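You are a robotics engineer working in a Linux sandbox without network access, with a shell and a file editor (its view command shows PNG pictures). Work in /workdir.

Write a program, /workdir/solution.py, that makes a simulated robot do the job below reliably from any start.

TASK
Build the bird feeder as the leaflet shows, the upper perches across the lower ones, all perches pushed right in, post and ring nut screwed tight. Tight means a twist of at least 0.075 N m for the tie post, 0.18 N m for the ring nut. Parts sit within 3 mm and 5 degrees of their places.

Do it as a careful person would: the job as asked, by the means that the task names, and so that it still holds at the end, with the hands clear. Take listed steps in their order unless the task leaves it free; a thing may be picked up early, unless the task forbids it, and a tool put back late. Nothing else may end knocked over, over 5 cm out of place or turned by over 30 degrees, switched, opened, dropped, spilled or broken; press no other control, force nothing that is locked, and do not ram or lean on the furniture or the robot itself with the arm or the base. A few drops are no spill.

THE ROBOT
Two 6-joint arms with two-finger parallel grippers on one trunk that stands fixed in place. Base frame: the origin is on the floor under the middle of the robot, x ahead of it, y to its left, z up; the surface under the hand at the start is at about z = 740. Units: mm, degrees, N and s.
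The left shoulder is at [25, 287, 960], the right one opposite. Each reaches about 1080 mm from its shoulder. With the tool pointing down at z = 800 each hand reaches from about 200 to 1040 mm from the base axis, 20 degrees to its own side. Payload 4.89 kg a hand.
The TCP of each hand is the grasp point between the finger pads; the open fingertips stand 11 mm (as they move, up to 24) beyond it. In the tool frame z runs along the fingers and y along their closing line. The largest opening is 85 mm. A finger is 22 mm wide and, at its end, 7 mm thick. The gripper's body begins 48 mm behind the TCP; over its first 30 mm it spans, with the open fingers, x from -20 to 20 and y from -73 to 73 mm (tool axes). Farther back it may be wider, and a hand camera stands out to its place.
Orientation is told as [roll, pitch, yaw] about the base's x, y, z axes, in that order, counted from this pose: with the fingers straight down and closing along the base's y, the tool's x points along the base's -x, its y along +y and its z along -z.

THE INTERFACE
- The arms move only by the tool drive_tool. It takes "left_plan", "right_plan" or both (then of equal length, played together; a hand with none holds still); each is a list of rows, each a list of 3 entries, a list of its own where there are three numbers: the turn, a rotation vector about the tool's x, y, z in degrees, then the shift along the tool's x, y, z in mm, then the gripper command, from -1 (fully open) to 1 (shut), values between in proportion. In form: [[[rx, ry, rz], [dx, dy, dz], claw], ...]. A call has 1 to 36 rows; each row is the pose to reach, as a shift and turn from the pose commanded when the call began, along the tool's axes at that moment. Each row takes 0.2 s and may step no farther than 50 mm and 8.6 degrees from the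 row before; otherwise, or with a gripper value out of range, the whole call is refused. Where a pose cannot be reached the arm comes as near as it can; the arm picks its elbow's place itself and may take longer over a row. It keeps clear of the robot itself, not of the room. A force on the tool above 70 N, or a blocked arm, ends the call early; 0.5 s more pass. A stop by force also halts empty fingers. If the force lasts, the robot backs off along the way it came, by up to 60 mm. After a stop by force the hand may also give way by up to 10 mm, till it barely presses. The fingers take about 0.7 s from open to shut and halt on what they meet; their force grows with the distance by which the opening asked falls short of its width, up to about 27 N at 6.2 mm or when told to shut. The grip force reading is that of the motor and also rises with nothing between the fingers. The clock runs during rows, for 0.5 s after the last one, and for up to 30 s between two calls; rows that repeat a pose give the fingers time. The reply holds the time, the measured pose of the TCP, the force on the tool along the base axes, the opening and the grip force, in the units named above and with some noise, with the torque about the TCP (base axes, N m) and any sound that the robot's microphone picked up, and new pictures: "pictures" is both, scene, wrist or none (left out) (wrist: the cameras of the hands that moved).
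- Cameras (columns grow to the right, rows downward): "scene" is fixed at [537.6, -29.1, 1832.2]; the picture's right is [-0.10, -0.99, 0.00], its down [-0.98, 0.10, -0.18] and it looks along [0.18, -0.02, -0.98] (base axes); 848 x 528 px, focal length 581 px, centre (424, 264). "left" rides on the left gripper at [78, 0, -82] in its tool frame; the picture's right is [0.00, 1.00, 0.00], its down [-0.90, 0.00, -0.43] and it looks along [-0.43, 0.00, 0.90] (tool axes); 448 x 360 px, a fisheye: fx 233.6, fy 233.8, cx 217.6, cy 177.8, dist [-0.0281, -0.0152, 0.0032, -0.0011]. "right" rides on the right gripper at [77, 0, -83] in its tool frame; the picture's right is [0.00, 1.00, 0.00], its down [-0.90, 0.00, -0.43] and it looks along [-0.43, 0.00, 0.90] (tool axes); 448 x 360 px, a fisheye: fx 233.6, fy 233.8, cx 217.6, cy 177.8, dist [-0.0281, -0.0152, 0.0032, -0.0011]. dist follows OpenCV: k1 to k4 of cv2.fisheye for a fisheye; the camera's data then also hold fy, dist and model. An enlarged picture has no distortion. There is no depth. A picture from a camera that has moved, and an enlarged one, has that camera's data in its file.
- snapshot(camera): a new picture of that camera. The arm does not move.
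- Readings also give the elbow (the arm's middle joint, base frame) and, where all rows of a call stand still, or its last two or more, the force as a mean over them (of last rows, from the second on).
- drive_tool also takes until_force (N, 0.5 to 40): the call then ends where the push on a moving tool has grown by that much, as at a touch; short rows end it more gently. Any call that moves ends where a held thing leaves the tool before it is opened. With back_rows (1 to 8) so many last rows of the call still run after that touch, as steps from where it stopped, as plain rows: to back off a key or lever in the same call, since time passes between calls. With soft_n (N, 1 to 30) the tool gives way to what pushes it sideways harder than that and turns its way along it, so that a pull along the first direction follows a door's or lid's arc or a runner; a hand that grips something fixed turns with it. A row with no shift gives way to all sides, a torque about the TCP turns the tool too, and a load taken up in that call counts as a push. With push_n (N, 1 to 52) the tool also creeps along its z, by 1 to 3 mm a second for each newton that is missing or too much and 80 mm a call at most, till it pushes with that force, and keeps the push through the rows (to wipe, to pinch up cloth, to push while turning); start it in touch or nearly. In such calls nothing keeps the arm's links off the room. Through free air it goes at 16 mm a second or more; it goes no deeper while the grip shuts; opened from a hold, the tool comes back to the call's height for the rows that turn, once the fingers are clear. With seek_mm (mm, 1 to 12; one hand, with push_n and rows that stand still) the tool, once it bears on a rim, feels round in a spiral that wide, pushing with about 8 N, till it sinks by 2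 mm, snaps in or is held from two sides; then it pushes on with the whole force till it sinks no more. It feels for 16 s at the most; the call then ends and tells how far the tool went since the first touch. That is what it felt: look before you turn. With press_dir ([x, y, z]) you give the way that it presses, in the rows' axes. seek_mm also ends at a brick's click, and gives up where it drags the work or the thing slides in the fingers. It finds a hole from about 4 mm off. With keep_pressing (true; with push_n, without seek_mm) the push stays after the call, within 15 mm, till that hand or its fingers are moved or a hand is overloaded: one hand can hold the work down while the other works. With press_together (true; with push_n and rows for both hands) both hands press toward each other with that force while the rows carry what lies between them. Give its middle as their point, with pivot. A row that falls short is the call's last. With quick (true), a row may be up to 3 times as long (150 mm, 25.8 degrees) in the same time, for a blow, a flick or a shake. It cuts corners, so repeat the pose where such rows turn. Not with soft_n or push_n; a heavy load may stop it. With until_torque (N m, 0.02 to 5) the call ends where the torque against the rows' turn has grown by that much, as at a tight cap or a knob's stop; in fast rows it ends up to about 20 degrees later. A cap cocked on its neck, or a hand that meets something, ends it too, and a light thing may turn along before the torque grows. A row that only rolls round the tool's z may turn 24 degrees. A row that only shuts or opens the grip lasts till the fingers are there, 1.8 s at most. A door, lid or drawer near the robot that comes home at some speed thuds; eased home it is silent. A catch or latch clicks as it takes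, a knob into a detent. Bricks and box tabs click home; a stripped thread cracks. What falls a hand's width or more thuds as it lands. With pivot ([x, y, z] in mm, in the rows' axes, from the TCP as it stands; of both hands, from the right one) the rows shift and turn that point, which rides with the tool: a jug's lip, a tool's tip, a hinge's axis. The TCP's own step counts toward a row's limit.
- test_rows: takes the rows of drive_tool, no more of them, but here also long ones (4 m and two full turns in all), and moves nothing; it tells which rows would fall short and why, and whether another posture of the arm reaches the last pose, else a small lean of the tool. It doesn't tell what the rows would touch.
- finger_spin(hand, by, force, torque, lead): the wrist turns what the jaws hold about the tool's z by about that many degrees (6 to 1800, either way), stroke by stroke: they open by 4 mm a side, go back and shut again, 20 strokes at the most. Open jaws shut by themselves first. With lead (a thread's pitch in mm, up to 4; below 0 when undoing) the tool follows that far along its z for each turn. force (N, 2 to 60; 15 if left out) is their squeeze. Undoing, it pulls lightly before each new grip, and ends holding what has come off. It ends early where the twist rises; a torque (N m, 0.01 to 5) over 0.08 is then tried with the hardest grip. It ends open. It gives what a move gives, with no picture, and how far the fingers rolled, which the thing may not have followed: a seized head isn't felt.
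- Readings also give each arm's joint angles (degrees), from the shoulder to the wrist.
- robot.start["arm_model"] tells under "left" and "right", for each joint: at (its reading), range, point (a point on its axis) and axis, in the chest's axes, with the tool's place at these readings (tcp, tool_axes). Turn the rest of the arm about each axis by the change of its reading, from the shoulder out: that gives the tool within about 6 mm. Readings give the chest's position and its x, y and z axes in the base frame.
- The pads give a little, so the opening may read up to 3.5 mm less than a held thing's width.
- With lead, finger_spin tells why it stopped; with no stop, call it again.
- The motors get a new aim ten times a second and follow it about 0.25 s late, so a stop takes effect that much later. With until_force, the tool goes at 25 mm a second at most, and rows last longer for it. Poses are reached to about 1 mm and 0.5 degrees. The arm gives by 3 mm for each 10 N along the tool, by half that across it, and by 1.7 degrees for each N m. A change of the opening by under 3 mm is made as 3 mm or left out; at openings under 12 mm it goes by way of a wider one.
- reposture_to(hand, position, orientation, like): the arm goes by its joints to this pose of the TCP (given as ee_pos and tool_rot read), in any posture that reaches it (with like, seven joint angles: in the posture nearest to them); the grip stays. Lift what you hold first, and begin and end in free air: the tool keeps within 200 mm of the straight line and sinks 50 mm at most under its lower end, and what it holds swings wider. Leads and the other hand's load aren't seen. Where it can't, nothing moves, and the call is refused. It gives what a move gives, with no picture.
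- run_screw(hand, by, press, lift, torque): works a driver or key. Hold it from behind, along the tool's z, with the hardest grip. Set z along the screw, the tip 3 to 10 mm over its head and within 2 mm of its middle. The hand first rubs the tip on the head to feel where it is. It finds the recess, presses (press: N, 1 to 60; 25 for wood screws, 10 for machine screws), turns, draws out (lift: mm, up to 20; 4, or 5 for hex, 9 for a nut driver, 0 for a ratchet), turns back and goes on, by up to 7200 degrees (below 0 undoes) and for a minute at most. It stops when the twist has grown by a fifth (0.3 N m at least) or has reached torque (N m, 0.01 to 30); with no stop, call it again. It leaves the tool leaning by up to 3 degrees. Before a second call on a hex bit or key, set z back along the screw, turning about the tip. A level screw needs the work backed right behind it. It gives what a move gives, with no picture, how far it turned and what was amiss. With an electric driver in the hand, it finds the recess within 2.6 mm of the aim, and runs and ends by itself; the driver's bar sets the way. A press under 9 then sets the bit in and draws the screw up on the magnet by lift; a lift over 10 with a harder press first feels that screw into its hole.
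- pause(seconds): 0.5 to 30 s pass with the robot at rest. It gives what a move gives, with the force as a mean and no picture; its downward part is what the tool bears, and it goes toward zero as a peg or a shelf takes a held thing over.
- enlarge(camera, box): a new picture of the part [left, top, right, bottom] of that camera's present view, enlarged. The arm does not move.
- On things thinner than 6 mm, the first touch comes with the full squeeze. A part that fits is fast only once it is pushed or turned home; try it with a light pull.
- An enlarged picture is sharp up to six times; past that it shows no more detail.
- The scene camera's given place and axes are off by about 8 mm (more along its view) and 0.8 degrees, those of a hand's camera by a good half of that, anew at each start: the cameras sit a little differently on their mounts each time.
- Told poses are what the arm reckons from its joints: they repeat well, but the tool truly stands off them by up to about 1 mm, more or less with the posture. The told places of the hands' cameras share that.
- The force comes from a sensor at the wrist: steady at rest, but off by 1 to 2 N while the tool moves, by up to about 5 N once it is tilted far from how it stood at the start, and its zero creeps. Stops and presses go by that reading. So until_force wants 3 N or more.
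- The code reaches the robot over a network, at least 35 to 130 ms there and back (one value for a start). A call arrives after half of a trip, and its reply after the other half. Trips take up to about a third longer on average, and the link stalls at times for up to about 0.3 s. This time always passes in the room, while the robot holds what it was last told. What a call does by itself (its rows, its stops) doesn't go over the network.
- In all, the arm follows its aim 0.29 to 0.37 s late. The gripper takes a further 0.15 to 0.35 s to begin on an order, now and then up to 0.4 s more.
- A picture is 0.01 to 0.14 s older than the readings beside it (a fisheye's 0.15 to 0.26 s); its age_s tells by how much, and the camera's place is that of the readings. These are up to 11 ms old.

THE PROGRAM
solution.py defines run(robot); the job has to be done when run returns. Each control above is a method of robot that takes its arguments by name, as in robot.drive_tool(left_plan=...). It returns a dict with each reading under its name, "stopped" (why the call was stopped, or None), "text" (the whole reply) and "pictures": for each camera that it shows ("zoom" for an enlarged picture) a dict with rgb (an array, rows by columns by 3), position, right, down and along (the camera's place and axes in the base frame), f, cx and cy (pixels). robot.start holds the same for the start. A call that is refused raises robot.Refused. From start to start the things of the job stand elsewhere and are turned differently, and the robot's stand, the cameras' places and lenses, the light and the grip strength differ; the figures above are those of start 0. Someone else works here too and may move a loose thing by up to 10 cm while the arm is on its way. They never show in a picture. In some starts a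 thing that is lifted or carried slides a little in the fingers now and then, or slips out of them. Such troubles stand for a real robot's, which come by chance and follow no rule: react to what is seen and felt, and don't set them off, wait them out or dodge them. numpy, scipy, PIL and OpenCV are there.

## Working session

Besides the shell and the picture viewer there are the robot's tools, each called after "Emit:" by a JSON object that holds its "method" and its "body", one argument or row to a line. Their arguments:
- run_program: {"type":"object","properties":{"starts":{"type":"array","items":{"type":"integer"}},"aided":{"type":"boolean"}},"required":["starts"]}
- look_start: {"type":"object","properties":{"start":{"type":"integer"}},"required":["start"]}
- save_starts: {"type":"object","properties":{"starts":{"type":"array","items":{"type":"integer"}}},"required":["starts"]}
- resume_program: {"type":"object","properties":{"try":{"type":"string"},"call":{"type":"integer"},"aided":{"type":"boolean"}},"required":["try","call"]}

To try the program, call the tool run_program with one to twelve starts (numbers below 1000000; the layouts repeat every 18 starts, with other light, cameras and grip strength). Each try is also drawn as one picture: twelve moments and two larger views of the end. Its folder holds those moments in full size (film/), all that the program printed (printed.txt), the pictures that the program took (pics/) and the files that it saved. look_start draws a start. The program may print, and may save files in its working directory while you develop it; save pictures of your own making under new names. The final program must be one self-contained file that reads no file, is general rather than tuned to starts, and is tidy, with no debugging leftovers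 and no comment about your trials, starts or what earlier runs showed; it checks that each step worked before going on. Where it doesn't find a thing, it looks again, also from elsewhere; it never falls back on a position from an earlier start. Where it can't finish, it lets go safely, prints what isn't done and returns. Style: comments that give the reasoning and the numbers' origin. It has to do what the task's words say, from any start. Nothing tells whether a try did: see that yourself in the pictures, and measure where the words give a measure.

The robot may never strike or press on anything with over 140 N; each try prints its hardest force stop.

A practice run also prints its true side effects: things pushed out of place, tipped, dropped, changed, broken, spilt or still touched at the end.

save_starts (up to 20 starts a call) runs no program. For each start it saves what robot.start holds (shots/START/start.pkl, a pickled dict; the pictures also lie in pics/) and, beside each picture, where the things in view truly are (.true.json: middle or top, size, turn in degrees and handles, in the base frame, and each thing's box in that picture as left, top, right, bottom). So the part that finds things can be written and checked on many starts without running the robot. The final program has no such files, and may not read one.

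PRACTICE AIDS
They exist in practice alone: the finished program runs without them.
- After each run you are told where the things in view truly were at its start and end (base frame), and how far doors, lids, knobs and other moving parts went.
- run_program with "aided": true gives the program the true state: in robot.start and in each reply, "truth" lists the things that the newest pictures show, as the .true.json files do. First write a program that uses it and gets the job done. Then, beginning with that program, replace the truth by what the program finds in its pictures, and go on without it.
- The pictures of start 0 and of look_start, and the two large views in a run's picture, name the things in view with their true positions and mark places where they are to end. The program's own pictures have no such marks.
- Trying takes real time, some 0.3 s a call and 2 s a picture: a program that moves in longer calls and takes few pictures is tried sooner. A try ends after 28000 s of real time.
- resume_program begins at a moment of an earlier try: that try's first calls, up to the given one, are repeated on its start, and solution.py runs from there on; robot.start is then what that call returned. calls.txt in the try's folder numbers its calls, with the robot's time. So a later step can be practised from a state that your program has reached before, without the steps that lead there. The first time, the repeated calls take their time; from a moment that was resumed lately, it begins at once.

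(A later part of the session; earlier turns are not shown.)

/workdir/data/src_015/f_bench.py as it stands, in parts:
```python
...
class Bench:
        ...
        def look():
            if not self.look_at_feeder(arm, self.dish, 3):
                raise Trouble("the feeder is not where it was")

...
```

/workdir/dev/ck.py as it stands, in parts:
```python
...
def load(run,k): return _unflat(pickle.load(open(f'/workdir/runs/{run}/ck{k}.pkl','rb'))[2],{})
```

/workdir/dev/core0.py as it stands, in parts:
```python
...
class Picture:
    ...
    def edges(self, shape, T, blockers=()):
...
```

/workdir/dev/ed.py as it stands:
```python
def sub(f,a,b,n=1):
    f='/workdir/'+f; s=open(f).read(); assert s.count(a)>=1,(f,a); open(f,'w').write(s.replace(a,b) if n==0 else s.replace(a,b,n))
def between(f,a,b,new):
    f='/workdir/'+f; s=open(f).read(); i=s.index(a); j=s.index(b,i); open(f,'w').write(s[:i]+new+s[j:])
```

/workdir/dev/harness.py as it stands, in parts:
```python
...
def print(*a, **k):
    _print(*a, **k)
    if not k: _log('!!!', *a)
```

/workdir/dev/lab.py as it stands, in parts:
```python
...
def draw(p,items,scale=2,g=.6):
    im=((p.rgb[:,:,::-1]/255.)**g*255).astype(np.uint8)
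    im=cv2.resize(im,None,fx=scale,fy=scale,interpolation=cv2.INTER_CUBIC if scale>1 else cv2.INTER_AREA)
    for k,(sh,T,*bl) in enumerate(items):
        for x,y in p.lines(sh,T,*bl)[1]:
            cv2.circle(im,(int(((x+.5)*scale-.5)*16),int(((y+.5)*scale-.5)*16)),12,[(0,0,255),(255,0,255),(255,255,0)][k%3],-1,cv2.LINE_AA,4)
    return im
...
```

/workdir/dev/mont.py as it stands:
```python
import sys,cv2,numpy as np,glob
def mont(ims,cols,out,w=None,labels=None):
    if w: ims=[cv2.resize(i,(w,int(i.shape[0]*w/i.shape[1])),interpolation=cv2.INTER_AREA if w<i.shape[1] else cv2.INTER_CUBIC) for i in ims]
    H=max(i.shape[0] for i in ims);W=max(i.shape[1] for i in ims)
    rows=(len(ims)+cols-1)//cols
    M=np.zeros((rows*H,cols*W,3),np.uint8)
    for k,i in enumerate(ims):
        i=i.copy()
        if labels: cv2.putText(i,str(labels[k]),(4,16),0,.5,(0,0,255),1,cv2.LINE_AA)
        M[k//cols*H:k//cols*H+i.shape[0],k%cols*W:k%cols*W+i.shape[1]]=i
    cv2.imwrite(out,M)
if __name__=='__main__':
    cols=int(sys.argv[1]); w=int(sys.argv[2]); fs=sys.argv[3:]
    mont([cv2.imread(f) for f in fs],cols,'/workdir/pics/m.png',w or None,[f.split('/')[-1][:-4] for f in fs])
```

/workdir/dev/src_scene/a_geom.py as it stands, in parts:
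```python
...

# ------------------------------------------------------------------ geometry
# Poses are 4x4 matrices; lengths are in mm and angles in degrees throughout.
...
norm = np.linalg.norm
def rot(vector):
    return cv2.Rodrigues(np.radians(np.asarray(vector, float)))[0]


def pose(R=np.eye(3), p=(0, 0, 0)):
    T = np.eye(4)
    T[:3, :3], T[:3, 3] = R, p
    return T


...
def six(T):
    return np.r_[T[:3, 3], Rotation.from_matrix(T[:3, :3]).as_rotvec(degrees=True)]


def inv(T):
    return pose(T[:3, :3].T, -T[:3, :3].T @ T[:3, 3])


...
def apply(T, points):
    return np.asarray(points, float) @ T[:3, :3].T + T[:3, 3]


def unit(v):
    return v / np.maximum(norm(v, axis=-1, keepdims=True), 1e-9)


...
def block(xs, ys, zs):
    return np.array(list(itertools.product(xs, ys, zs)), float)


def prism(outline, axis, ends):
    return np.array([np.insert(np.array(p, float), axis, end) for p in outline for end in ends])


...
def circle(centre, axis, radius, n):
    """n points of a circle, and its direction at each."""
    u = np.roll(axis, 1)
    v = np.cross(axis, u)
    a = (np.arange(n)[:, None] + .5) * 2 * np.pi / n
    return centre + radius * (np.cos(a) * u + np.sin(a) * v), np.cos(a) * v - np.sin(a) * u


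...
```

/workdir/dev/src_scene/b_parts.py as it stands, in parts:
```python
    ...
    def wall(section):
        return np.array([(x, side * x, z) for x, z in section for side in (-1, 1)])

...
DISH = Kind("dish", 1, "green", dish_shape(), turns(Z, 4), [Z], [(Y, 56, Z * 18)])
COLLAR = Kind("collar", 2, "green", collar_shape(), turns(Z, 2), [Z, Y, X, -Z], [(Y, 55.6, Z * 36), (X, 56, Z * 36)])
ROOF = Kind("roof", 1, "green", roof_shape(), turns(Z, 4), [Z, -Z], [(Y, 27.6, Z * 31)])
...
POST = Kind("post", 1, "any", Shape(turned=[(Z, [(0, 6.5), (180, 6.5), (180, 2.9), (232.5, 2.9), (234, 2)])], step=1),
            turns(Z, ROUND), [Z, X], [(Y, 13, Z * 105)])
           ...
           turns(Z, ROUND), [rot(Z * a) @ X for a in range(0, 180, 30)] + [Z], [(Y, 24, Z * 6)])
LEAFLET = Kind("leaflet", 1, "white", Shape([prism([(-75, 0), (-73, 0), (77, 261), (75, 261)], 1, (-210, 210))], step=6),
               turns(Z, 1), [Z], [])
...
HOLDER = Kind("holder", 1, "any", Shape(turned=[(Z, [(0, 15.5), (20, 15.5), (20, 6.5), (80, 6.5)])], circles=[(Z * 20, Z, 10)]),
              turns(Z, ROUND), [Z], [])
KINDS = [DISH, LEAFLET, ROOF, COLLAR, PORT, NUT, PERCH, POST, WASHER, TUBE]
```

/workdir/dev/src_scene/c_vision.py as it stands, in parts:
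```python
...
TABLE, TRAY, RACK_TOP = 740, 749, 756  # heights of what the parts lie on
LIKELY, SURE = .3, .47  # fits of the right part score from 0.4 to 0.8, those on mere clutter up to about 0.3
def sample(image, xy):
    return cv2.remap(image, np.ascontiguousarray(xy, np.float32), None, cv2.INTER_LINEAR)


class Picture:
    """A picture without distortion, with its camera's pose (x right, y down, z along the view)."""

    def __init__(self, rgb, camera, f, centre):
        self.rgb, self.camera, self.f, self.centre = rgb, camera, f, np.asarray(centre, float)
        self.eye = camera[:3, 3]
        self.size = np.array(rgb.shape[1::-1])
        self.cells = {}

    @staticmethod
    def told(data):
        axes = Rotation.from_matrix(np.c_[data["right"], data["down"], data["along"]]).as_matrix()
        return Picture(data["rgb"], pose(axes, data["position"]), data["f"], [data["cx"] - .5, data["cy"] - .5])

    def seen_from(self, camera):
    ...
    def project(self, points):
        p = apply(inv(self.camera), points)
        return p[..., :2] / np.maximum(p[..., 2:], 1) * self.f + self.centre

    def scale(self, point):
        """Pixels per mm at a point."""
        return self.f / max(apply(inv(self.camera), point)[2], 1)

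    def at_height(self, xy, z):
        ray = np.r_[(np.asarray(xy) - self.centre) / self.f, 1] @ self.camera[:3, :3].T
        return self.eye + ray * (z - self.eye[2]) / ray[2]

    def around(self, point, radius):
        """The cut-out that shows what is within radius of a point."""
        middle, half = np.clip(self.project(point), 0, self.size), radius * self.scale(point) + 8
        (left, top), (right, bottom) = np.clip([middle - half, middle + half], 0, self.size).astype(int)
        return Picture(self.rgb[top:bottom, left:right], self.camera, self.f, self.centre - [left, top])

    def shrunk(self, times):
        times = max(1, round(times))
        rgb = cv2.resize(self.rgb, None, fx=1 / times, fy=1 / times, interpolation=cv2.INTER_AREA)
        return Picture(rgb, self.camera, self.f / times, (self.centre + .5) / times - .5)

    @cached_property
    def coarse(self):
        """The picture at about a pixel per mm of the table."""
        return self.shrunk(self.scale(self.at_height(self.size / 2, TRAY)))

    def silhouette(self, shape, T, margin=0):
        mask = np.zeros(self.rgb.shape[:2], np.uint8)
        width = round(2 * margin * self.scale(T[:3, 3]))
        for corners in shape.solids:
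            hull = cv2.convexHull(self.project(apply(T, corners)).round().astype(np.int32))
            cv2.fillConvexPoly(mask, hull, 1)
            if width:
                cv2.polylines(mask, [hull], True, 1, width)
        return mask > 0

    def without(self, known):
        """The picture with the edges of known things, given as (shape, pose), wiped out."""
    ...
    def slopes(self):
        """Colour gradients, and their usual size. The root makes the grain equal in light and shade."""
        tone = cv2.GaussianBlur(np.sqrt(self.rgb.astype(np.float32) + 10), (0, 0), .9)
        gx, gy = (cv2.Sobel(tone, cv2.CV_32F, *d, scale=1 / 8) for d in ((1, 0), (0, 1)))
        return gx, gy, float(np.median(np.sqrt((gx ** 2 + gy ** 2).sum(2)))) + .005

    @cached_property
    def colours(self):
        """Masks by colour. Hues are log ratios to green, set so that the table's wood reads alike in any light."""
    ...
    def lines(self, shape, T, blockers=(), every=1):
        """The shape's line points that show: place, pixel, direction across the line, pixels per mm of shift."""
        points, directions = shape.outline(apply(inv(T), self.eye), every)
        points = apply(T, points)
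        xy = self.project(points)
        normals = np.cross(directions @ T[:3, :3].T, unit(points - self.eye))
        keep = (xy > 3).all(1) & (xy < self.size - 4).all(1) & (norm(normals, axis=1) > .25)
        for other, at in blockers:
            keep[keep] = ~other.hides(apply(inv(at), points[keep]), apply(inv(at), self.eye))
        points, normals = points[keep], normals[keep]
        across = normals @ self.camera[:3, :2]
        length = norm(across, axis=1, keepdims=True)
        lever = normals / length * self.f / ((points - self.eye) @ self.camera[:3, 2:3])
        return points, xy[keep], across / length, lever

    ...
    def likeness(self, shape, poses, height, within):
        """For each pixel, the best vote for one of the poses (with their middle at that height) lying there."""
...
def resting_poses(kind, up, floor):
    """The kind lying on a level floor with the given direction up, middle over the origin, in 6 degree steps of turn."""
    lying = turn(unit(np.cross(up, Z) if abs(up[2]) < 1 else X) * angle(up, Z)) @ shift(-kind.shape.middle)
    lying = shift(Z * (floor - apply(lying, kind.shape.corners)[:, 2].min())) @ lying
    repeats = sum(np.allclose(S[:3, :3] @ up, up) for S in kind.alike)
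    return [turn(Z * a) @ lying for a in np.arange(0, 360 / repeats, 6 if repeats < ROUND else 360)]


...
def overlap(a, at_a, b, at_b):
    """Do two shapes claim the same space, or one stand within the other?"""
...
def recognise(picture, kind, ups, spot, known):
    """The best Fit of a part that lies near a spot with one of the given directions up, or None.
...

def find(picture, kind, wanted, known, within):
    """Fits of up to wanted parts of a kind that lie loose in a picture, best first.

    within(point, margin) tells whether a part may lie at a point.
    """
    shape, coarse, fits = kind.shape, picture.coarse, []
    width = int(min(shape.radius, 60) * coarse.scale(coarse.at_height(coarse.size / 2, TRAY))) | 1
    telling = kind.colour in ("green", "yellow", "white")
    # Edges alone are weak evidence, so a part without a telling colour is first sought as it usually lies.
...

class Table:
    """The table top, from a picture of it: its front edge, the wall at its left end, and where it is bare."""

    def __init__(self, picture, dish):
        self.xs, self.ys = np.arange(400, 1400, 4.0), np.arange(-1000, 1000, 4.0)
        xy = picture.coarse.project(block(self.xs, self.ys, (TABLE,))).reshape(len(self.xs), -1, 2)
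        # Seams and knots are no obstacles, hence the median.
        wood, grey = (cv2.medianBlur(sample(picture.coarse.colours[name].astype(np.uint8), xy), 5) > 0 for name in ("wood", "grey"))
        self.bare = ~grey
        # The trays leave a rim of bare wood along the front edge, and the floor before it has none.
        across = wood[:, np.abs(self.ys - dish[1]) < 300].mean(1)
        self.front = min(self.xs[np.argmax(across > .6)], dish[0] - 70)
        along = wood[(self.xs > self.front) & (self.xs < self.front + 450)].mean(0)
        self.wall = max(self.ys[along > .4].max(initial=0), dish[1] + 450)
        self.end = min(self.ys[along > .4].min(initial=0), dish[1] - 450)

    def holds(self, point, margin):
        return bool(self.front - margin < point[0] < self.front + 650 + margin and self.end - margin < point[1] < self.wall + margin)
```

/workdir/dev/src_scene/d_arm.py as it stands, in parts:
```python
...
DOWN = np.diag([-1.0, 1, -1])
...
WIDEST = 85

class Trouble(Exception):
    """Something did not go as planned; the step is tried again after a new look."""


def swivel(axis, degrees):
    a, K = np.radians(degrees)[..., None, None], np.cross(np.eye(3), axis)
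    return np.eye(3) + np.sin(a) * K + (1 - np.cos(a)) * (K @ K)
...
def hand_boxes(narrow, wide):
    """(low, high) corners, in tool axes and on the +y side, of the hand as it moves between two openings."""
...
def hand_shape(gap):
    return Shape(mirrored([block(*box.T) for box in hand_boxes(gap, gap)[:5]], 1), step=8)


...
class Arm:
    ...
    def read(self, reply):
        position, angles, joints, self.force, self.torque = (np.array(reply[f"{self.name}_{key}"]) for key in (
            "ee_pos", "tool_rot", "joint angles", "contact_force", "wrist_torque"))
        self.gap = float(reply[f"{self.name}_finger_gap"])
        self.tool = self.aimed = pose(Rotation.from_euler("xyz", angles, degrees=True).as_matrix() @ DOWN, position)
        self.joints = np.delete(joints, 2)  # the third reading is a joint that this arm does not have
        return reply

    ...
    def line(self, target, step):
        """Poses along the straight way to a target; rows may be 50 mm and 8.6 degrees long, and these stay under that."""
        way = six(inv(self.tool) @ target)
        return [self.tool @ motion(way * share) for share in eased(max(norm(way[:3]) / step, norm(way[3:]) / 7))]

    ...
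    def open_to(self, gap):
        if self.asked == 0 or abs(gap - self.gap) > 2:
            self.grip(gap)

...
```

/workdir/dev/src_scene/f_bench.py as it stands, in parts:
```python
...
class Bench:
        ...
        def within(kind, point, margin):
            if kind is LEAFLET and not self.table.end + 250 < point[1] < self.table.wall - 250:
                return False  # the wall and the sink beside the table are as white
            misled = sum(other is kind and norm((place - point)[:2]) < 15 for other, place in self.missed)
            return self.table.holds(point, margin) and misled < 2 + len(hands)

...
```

View /workdir/pics/m.png

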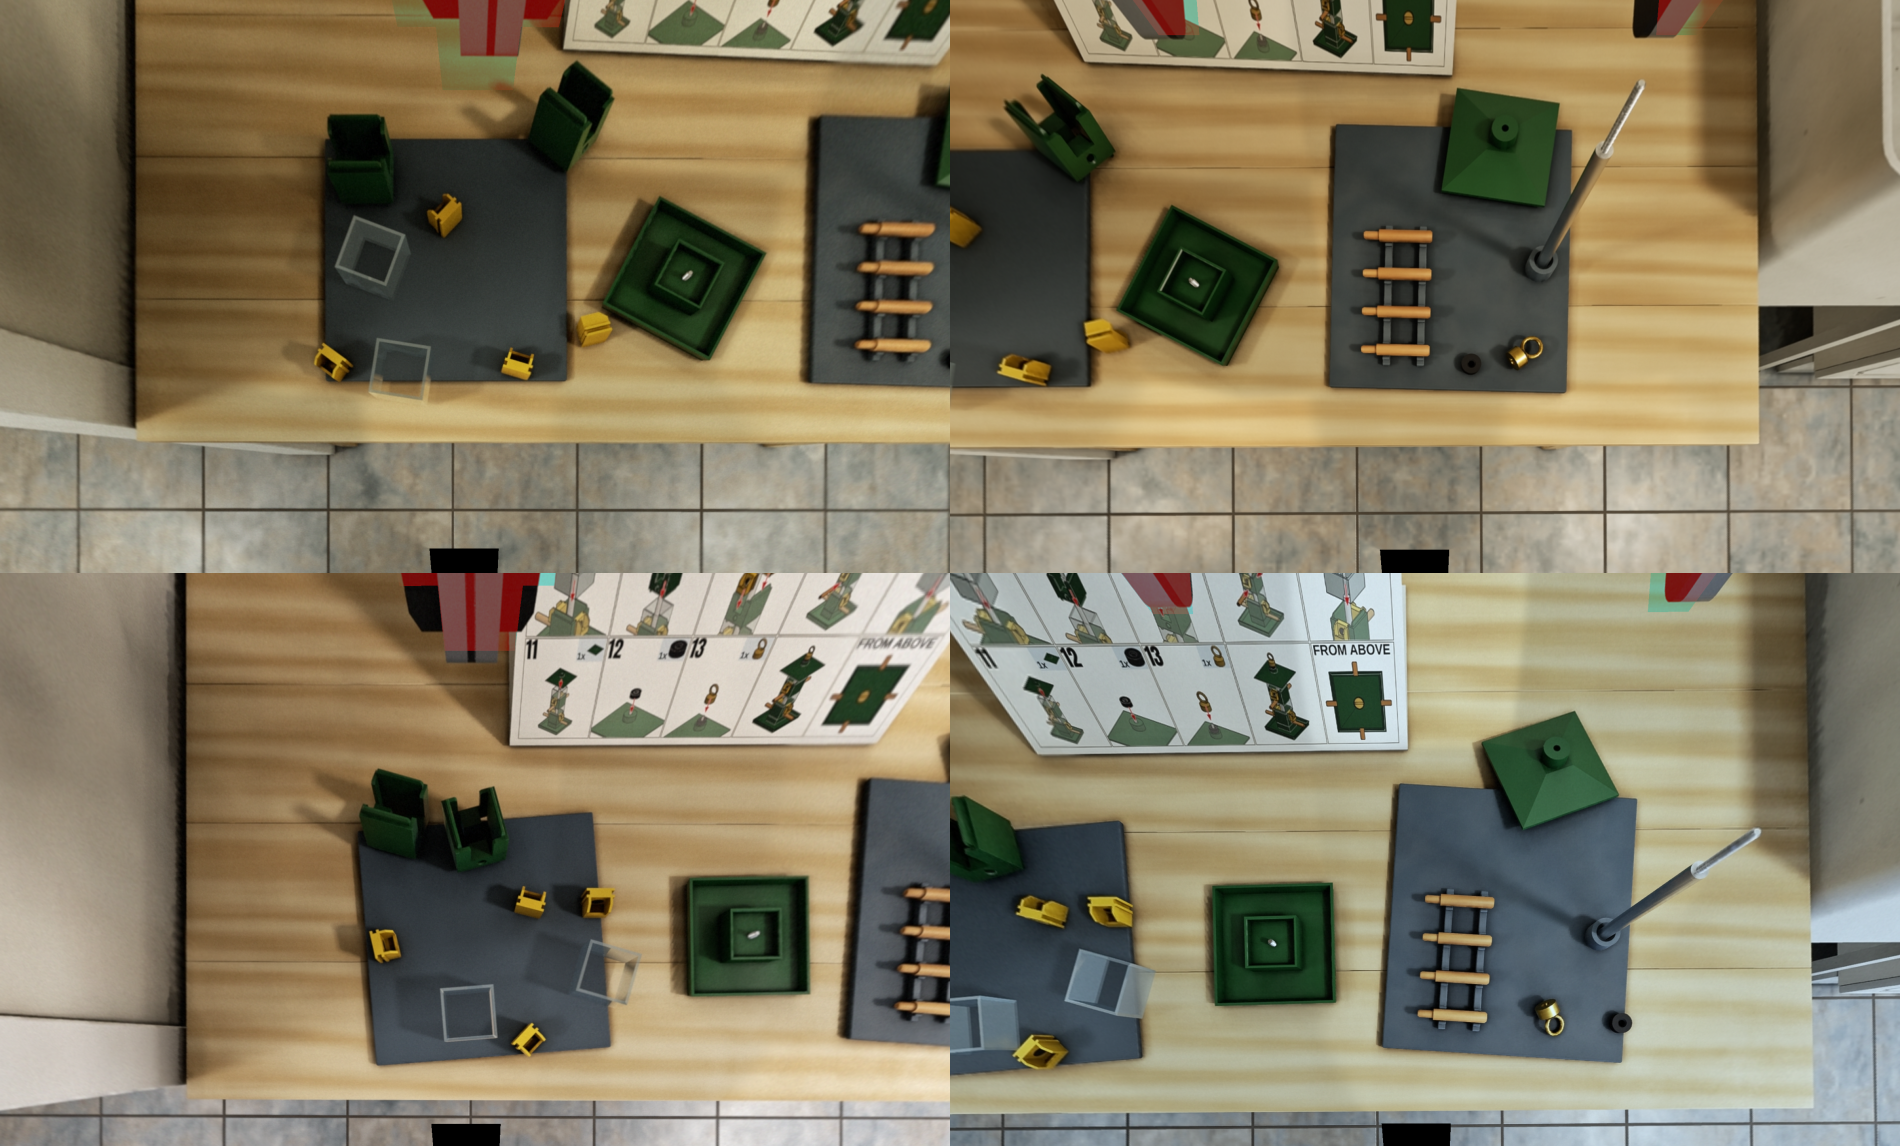

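```bash
cd /workdir; cat dev/ed.py; cat > /tmp/e1.py <<'E'
exec(open('dev/ed.py').read())
C='c_vision'
sub(C,'''    """A picture without distortion, with its camera's pose (x right, y down, z along the view)."""''',
'''    """A picture without distortion, with its camera's pose (x right, y down, z along the view). Pure black is unseen."""''')
sub(C,'''        return Picture(data["rgb"], pose(axes, data["position"]), data["f"], [data["cx"] - .5, data["cy"] - .5])
''','''        return Picture(np.maximum(data["rgb"], 1), pose(axes, data["position"]), data["f"], [data["cx"] - .5, data["cy"] - .5])

    @staticmethod
    def stitched(tiles):
        """Pictures from one place, as one that looks straight down on the table at 2.2 pixels per mm, about their own."""
        def rays(picture):
            return np.c_[picture.f * np.eye(3, 2), np.r_[picture.centre, 1]] @ picture.camera[:3, :3].T

        eye = tiles[0].eye
        whole = Picture(np.zeros((1400, 2400, 3)), pose(np.c_[-Y, -X, -Z], eye), 2.2 * (eye[2] - TABLE), [1200, 1200])
        total = np.zeros((1400, 2400, 4), np.float32)
        for tile in tiles:
            # The tiles fade into each other, or their seams would pass for edges.
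            weight = np.outer(*(np.bartlett(n) ** 4 for n in tile.size[::-1]))[..., None]
            layers = (np.dstack([tile.rgb, np.ones(weight.shape)]) * weight).astype(np.float32)
            total += cv2.warpPerspective(layers, rays(whole) @ np.linalg.inv(rays(tile)), tuple(whole.size))
        whole.rgb = (total[..., :3] / (total[..., 3:] + 1e-30)).round().astype(np.uint8)
        return whole

    def less(self, shape, T):
        """The picture with what a shape hides marked as unseen."""
        return Picture(self.rgb * ~self.silhouette(shape, T, 1)[..., None], self.camera, self.f, self.centre)

    @cached_property
    def seen(self):
        return cv2.erode(self.rgb[..., 1], np.ones((7, 7))) > 0
''')
sub(C,'''        gx, gy = (cv2.Sobel(tone, cv2.CV_32F, *d, scale=1 / 8) for d in ((1, 0), (0, 1)))
        return gx, gy, float(np.median(np.sqrt((gx ** 2 + gy ** 2).sum(2)))) + .005
''','''        gx, gy = (cv2.Sobel(tone, cv2.CV_32F, *d, scale=1 / 8) * self.seen[..., None] for d in ((1, 0), (0, 1)))
        return gx, gy, float(np.median(np.sqrt((gx ** 2 + gy ** 2).sum(2))[self.seen | ~self.seen.any()])) + .005
''')
sub(C,'''        for other, at in blockers:
            keep[keep] =''','''        keep[keep] = self.seen[tuple(xy[keep].astype(int).T[::-1])]
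        for other, at in blockers:
            keep[keep] =''')
between(C,'def find(picture, kind','class Table:','''def find(pictures, kind, wanted, known, within):
    """Fits of up to wanted parts of a kind that lie loose in any of the pictures, best first.

    within(point, margin) tells whether a part may lie at a point.
    """
    shape, fits, smaller = kind.shape, [], [picture.coarse for picture in pictures]
    width = int(min(shape.radius, 60) * smaller[0].scale(smaller[0].at_height(smaller[0].size / 2, TRAY))) | 1
    telling = kind.colour in ("green", "yellow")
    # Edges alone are weak evidence, so a part without a telling colour is first sought as it usually lies.
    for ups, least in [(kind.ups, LIKELY)] if telling else [(kind.ups[:1], LIKELY), (kind.ups[1:], SURE)]:
        if len(fits) >= wanted or not ups:
            break
        poses = [T for up in ups for T in resting_poses(kind, up, TRAY)]
        height, looks = apply(poses[0], shape.middle)[2], 0
        lures = [coarse.colours[kind.colour].astype(np.float32) if telling else
                 coarse.without(known).likeness(shape, poses[::1 + len(poses) // 20], height, within) for coarse in smaller]
        # A flat view shows a part's flanks, which lures more than its top does, but it is the worse view.
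        for lure, coarse in zip(lures, smaller):
            lure *= coarse.steepness
            for other, T in known:
                lure[coarse.silhouette(other, T, 3 * telling)] = 0
        for _ in range(400):
            heats = np.array([cv2.blur(lure, (width, width)) if telling else lure for lure in lures])
            k, row, column = np.unravel_index(heats.argmax(), heats.shape)
            sure = [(shape, fit.pose) for fit in fits if fit.merit > SURE]
            if len(sure) >= wanted or heats.max() < .04 or looks >= 12 + 4 * wanted:
                break
            spot = smaller[k].at_height([column, row], height)
            looks += within(spot, 20)
            fit = within(spot, 20) and recognise(pictures[k], kind, ups, spot, known + sure)
            if fit and fit.merit > least and within(apply(fit.pose, shape.middle), 10):
                rivals = [other for other in fits if overlap(shape, fit.pose, shape, other.pose)]
                if all(other.merit < fit.merit for other in rivals):
                    fits = [other for other in fits if other not in rivals] + [fit]
                if fit.merit > SURE and fit in fits:
                    # What was found may be a neighbour of what drew the look, so the spot stays open.
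                    for lure, coarse in zip(lures, smaller):
                        lure[coarse.silhouette(shape, fit.pose, 3)] = 0
                    continue
            cv2.circle(lures[k], (int(column), int(row)), int(.7 * width), 0, -1)
    return sorted(fits, key=lambda fit: -fit.merit)[:wanted]


''')
sub(C,'''    def silhouette(self, shape, T, margin=0):''','''    @cached_property
    def steepness(self):
        """For each pixel, the sine of the angle at which it looks down."""
        rays = np.dstack(np.meshgrid(*(np.arange(n) - c for n, c in zip(self.size, self.centre)), self.f))
        return -unit(rays) @ self.camera[2, :3]

    def silhouette(self, shape, T, margin=0):''')
s=open('src/c_vision.py').read()
s=s[:s.index('class Table:')]+'''class Table:
    """The table top, from a left and a right picture of it: its front edge, its ends, and where it is bare.

    The left end is at a wall. leaflet is the pose of the card that stands on it.
    """

    def __init__(self, pictures):
        self.xs, self.ys = np.arange(480, 1240, 4.0), np.arange(-800, 800, 4.0)
        self.grid = block(self.xs, self.ys, (0,)).reshape(len(self.xs), -1, 3)

        def where(colour):
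            left, right = (sample(picture.coarse.colours[colour].astype(np.uint8), picture.coarse.project(self.grid + Z * TABLE))
                           for picture in pictures)
            # Seams and knots are no obstacles, hence the median.
            return cv2.medianBlur(np.where(self.grid[..., 1] > 0, left, right), 5) > 0

        wood, self.bare = where("wood"), ~where("grey")
        # The trays leave a rim of bare wood along the front edge, and the floor before it has none.
        self.front = self.xs[np.argmax(wood[:, np.abs(self.ys) < 400].mean(1) > .6)]
        along = self.ys[wood[(self.xs > self.front) & (self.xs < self.front + 400)].mean(0) > .4]
        if np.ptp(np.r_[along, 0]) < 800:
            raise Trouble("the table is not to be made out")
        self.end, self.wall = along.min(), along.max()
        self.leaflet = self._card(where("white").astype(np.float32) - wood)

    def _card(self, whiteness):
        """Its lower edge is where a band as wide as the card is white, with wood before it and at its ends."""
        band = np.full((13, 113), -.6, np.float32)
        band[:5], band[5:, 4:-4] = -1, 1
        best = (-np.inf,)
        for yaw in range(-40, 41):
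            turning = cv2.getRotationMatrix2D((200, 130), -yaw, 1)
            scores = cv2.filter2D(cv2.warpAffine(whiteness, turning, whiteness.shape[::-1]), -1, band, anchor=(56, 5))
            row, column = np.unravel_index(scores.argmax(), scores.shape)
            best = max(best, (scores.max(), yaw, *cv2.invertAffineTransform(turning) @ [column, row - .5, 1]))
        _, yaw, column, row = best
        return pose(rot(Z * yaw), [self.xs[0] + 4 * row, self.ys[0] + 4 * column, TABLE])

    def holds(self, point, margin):
        return bool(self.front - margin < point[0] < self.front + 560 + margin and self.end - margin < point[1] < self.wall + margin)
'''
open('src/c_vision.py','w').write(s)
sub('b_parts','prism([(-75, 0), (-73, 0), (77, 261), (75, 261)], 1, (-210, 210))','prism([(0, 0), (2, 0), (152, 261), (150, 261)], 1, (-210, 210))')
sub('b_parts','KINDS = [DISH, LEAFLET, ROOF,','KINDS = [ROOF,')
D='d_arm'
sub(D,'''class Trouble(Exception):
    """Something did not go as planned; the step is tried again after a new look."""


''','')
sub('a_geom','''# ------------------------------------------------------------------ geometry''','''
class Trouble(Exception):
    """Something did not go as planned; the step is tried again after a new look."""


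# ------------------------------------------------------------------ geometry''')
s=open('src/d_arm.py').read().rstrip('\n')+'''

    def overview(self):
        """A picture of all the table that lies before the fingers, from tiles of 22 degrees that overlap a little."""
        self.open_to(WIDEST)
        eye = (self.tool @ self.camera)[:3, 3]
        tiles = [self.picture(eye + rot(-Y * pitch) @ rot(X * aside) @ Z * -500, 100) for pitch in (2, 20, 38) for aside in range(-38, 39, 19)]
        return Picture.stitched(tiles).less(*self.hand)
'''
open('src/d_arm.py','w').write(s)
E
python3 /tmp/e1.py; cat > dev/o2.py <<'E'
from lab import *
def pics(s,run='025'):
    return [Picture.stitched([Picture.told(t) for t in d['tiles']]).less(hand_shape(round(d['gap'])),d['tool']) for d in pickle.load(open(f'/workdir/runs/{run}_start{s}/over.pkl','rb'))]
if __name__=='__main__':
  ims=[]
  for s in (135,152):
    P=pics(s); t0=time.time(); T=Table(P); print(T.front,T.wall,T.end,six(T.leaflet),time.time()-t0)
    known=[(LEAFLET.shape,T.leaflet)]
    for kind in [DISH]+KINDS:
        t0=time.time(); k=HOLDER if kind is POST else kind
        F=find(P,k,kind.count,known,T.holds); known+=[(k.shape,f.pose) for f in F]
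        print(kind.name,[(round(f.merit,2),apply(f.pose,k.shape.middle).round().tolist()) for f in F],round(time.time()-t0,1))
    ims+=[draw(p,known,1,.8) for p in P]
  mont(ims,2,'/workdir/pics/m.png',950)
E
cd dev; python3 o2.py
```

```text
def sub(f,a,b,n=1):
    f='/workdir/'+f; s=open(f).read(); assert s.count(a)>=1,(f,a); open(f,'w').write(s.replace(a,b) if n==0 else s.replace(a,b,n))
def between(f,a,b,new):
    f='/workdir/'+f; s=open(f).read(); i=s.index(a); j=s.index(b,i); open(f,'w').write(s[:i]+new+s[j:])Traceback (most recent call last):
  File "/tmp/e1.py", line 3, in <module>
    sub(C,'''    """A picture without distortion, with its camera's pose (x right, y down, z along the view)."""''',
    ~~~^^^^^^^^^^^^^^^^^^^^^^^^^^^^^^^^^^^^^^^^^^^^^^^^^^^^^^^^^^^^^^^^^^^^^^^^^^^^^^^^^^^^^^^^^^^^^^^^^^^^^^^^^^^^^
    '''    """A picture without distortion, with its camera's pose (x right, y down, z along the view). Pure black is unseen."""''')
    ^^^^^^^^^^^^^^^^^^^^^^^^^^^^^^^^^^^^^^^^^^^^^^^^^^^^^^^^^^^^^^^^^^^^^^^^^^^^^^^^^^^^^^^^^^^^^^^^^^^^^^^^^^^^^^^^^^^^^^^^^^^^^^^^
  File "<string>", line 2, in sub
FileNotFoundError: [Errno 2] No such file or directory: '/workdir/c_vision'
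Traceback (most recent call last):
  File "/workdir/dev/o2.py", line 7, in <module>
    P=pics(s); t0=time.time(); T=Table(P); print(T.front,T.wall,T.end,six(T.leaflet),time.time()-t0)
  File "/workdir/dev/o2.py", line 3, in pics
    return [Picture.stitched([Picture.told(t) for t in d['tiles']]).less(hand_shape(round(d['gap'])),d['tool']) for d in pickle.load(open(f'/workdir/runs/{run}_start{s}/over.pkl','rb'))]
            ^^^^^^^^^^^^^^^^
AttributeError: type object 'Picture' has no attribute 'stitched'
```

```bash
cd /workdir; cat > dev/ed.py <<'E'
def _p(f): return '/workdir/'+f if '/' in f else f'/workdir/src/{f}.py'
def sub(f,a,b,n=1):
    f=_p(f); s=open(f).read(); assert s.count(a)>=1,(f,a); open(f,'w').write(s.replace(a,b) if n==0 else s.replace(a,b,n))
def between(f,a,b,new):
    f=_p(f); s=open(f).read(); i=s.index(a); j=s.index(b,i); open(f,'w').write(s[:i]+new+s[j:])
E
python3 /tmp/e1.py; cd dev; python3 o2.py
```

```text
676.0 648.0 -636.0 [1109.03  -61.74  740.      0.      0.     -5.  ] 0.3757963180541992
dish [(0.46, [851.0, 14.0, 754.0])] 9.7
roof [(0.51, [1005.0, -324.0, 763.0])] 0.4
collar [(0.47, [1006.0, 145.0, 776.0])] 22.6
port [(0.69, [760.0, 193.0, 768.0]), (0.6, [759.0, 394.0, 770.0]), (0.54, [921.0, 273.0, 770.0]), (0.37, [804.0, 107.0, 760.0])] 38.2
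ring nut [(0.47, [777.0, -352.0, 757.0])] 1.3
perch [(0.7, [904.0, -210.0, 759.0]), (0.7, [777.0, -208.0, 759.0]), (0.7, [862.0, -209.0, 758.0]), (0.67, [819.0, -209.0, 759.0])] 1.9
post [(0.65, [872.0, -369.0, 789.0])] 0.4
washer [(0.55, [764.0, -292.0, 749.0])] 0.4
tube [(0.45, [868.0, 347.0, 776.0]), (0.32, [753.0, 319.0, 770.0])] 6.1
584.0 580.0 -684.0 [981.86  -7.68 740.     0.     0.    -1.  ] 0.4051947593688965
dish [(0.53, [754.0, -72.0, 756.0])] 0.4
roof [(0.5, [953.0, -378.0, 763.0])] 0.4
collar [(0.39, [858.0, 241.0, 781.0]), (0.34, [887.0, 324.0, 776.0])] 44.2
port [(0.71, [801.0, 179.0, 759.0]), (0.61, [647.0, 181.0, 758.0]), (0.54, [787.0, 103.0, 765.0]), (0.48, [753.0, 339.0, 757.0])] 5.4
ring nut [(0.48, [671.0, -380.0, 757.0])] 1.3
perch [(0.72, [675.0, -269.0, 763.0]), (0.72, [801.0, -277.0, 762.0]), (0.71, [759.0, -275.0, 762.0]), (0.69, [717.0, -272.0, 762.0])] 2.1
post [(0.55, [765.0, -435.0, 789.0])] 0.4
washer [(0.6, [667.0, -459.0, 751.0])] 0.4
tube [(0.56, [676.0, 248.0, 763.0]), (0.53, [707.0, 96.0, 773.0])] 1.7
```

```bash
cd /workdir/dev; cat > o3.py <<'E'
from o2 import *
ims=[]
for s,c in ((135,[962,358,781]),(135,[1011,142,776]),(152,[886,324,776]),(152,[867,239,781])):
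    P=pics(s); p=P[0]; c=np.array(c,float)
    t0=time.time(); f=recognise(p,COLLAR,COLLAR.ups,c,[]); print(f.merit,f.score,f.count,apply(f.pose,COLLAR.shape.middle),f.pose[2,:3],time.time()-t0, p.coarse.colours['green'][p.coarse.silhouette(COLLAR.shape,f.pose)].mean())
    q=p.around(c,75); ims+=[draw(q,[],1.3,.5),draw(q,[(COLLAR.shape,f.pose)],1.3,.5)]
mont(ims,4,'/workdir/pics/m.png',450)
E
python3 o3.py
```

```text
0.23070843281282258 0.23070843281282258 802 [966.88 358.03 783.4 ] [-0.  0.  1.] 0.6890380382537842 0.837775470174224
0.3242981167092188 0.3392188598645855 742 [1015.42  139.62  778.84] [0.   0.2  0.98] 2.450990676879883 0.8463201123959797
0.3293514111860276 0.3293514111860276 807 [886.86 324.2  775.99] [0.   0.19 0.98] 2.929645299911499 0.8358324715615305
0.3828479605624445 0.3828479605624445 963 [870.21 240.48 776.08] [0. 0. 1.] 3.5370492935180664 0.8504472271914132
```

View /workdir/pics/m.png

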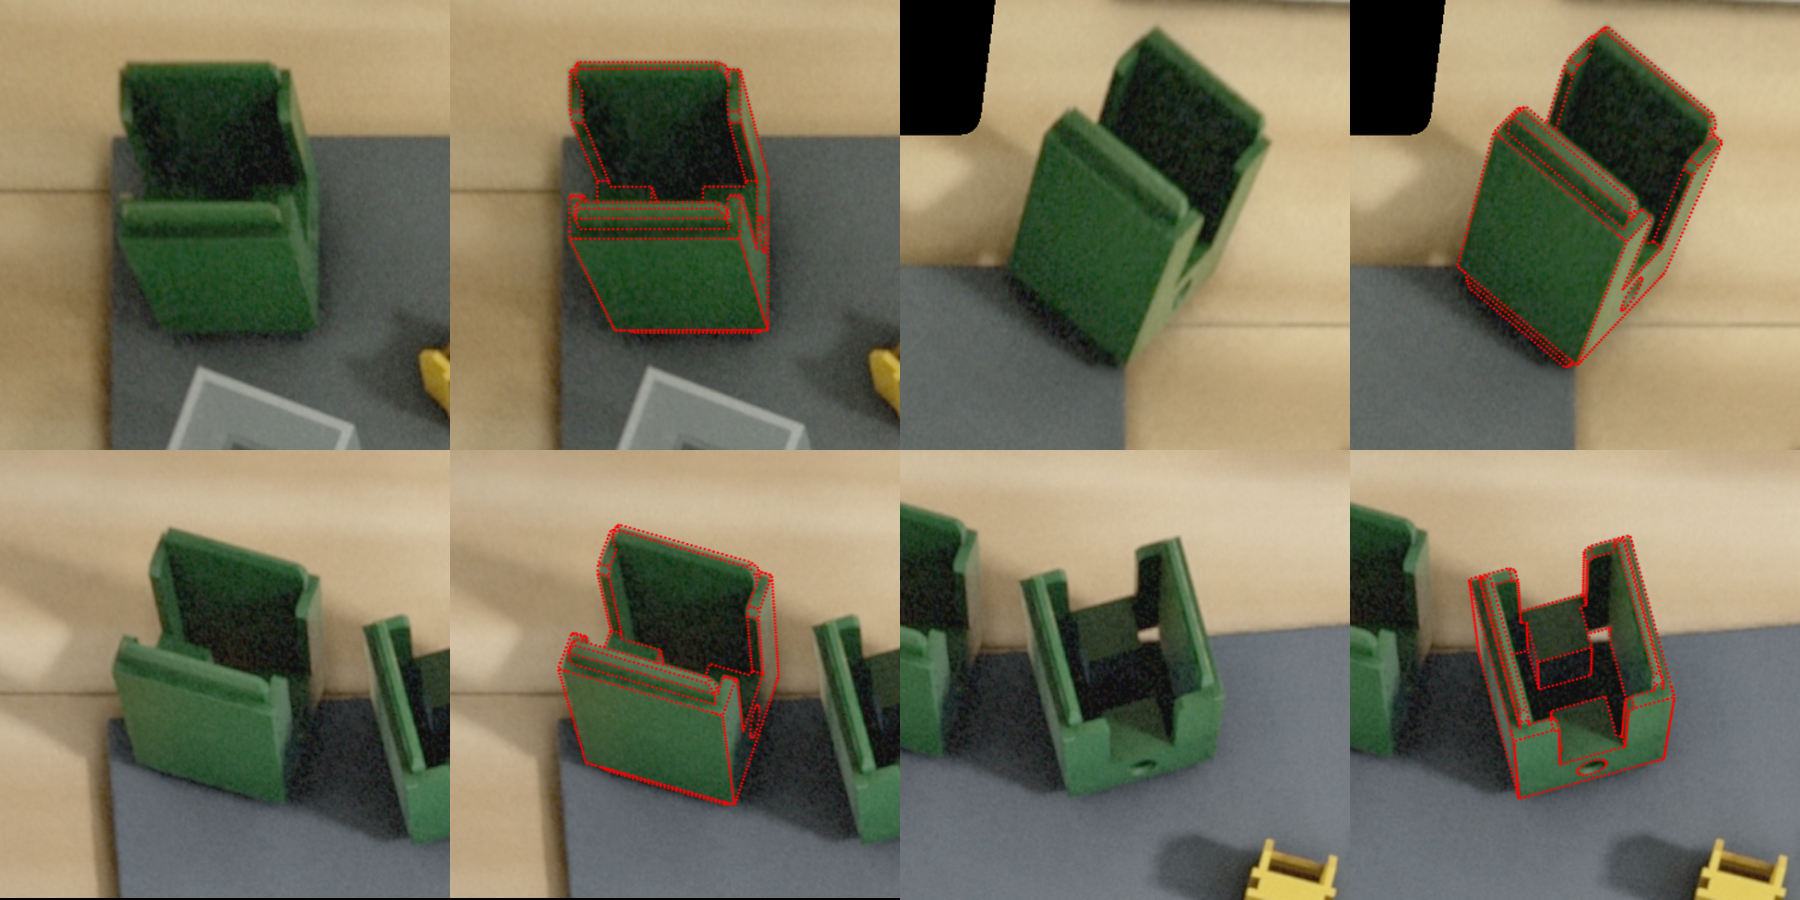

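```bash
cd /workdir/dev; cat > h1.py <<'E'
from lab import *
ims=[]
for s,side in ((109,'right'),(135,'left'),(101,'right'),(127,'left'),(57,'right')):
    if s==57: continue
    st=pickle.load(open(f'/workdir/shots/{s}/start.pkl','rb')); p=Picture.told(st['pictures']['scene'])
    best=None
    for sd in ('left','right'):
        T=pose(Rotation.from_euler('xyz',st[sd+'_tool_rot'],degrees=True).as_matrix()@DOWN,st[sd+'_ee_pos']); d=norm(T[:3,3]-p.eye)
        xy=p.project(apply(T,Z*-80))
        if (xy>0).all() and (xy<p.size).all() and (best is None or d<best[0]): best=d,T
    T=best[1]; q=p.around(apply(T,Z*-80),150); sc=900/q.size.max()
    im=cv2.resize(((q.rgb[:,:,::-1]/255.)**.5*255).astype(np.uint8),None,fx=sc,fy=sc,interpolation=cv2.INTER_CUBIC)
    for box in hand_boxes(85,85)[3:]:
        c=block(*box.T); xy=(q.project(apply(T,c))+.5)*sc
        for i,j in itertools.combinations(range(8),2):
            if (c[i]!=c[j]).sum()==1: cv2.line(im,tuple(xy[i].astype(int)),tuple(xy[j].astype(int)),(0,0,255),1)
    for x in range(-80,121,20):
        for z in range(-180,21,20):
            xy=(q.project(apply(T,[x,0,z]))+.5)*sc; cv2.circle(im,tuple(xy.astype(int)),2,(0,255,0) if x and z else (255,255,0),-1)
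    ims.append(im); print(s,apply(inv(T),p.eye))
mont(ims,2,'/workdir/pics/m.png')
E
python3 h1.py
```

```text
109 [ -17.5 -459.  -338.9]
135 [  35.9  510.7 -340.6]
101 [ -51.7 -777.8 -561.6]
127 [ -10.42  467.28 -447.8 ]
```

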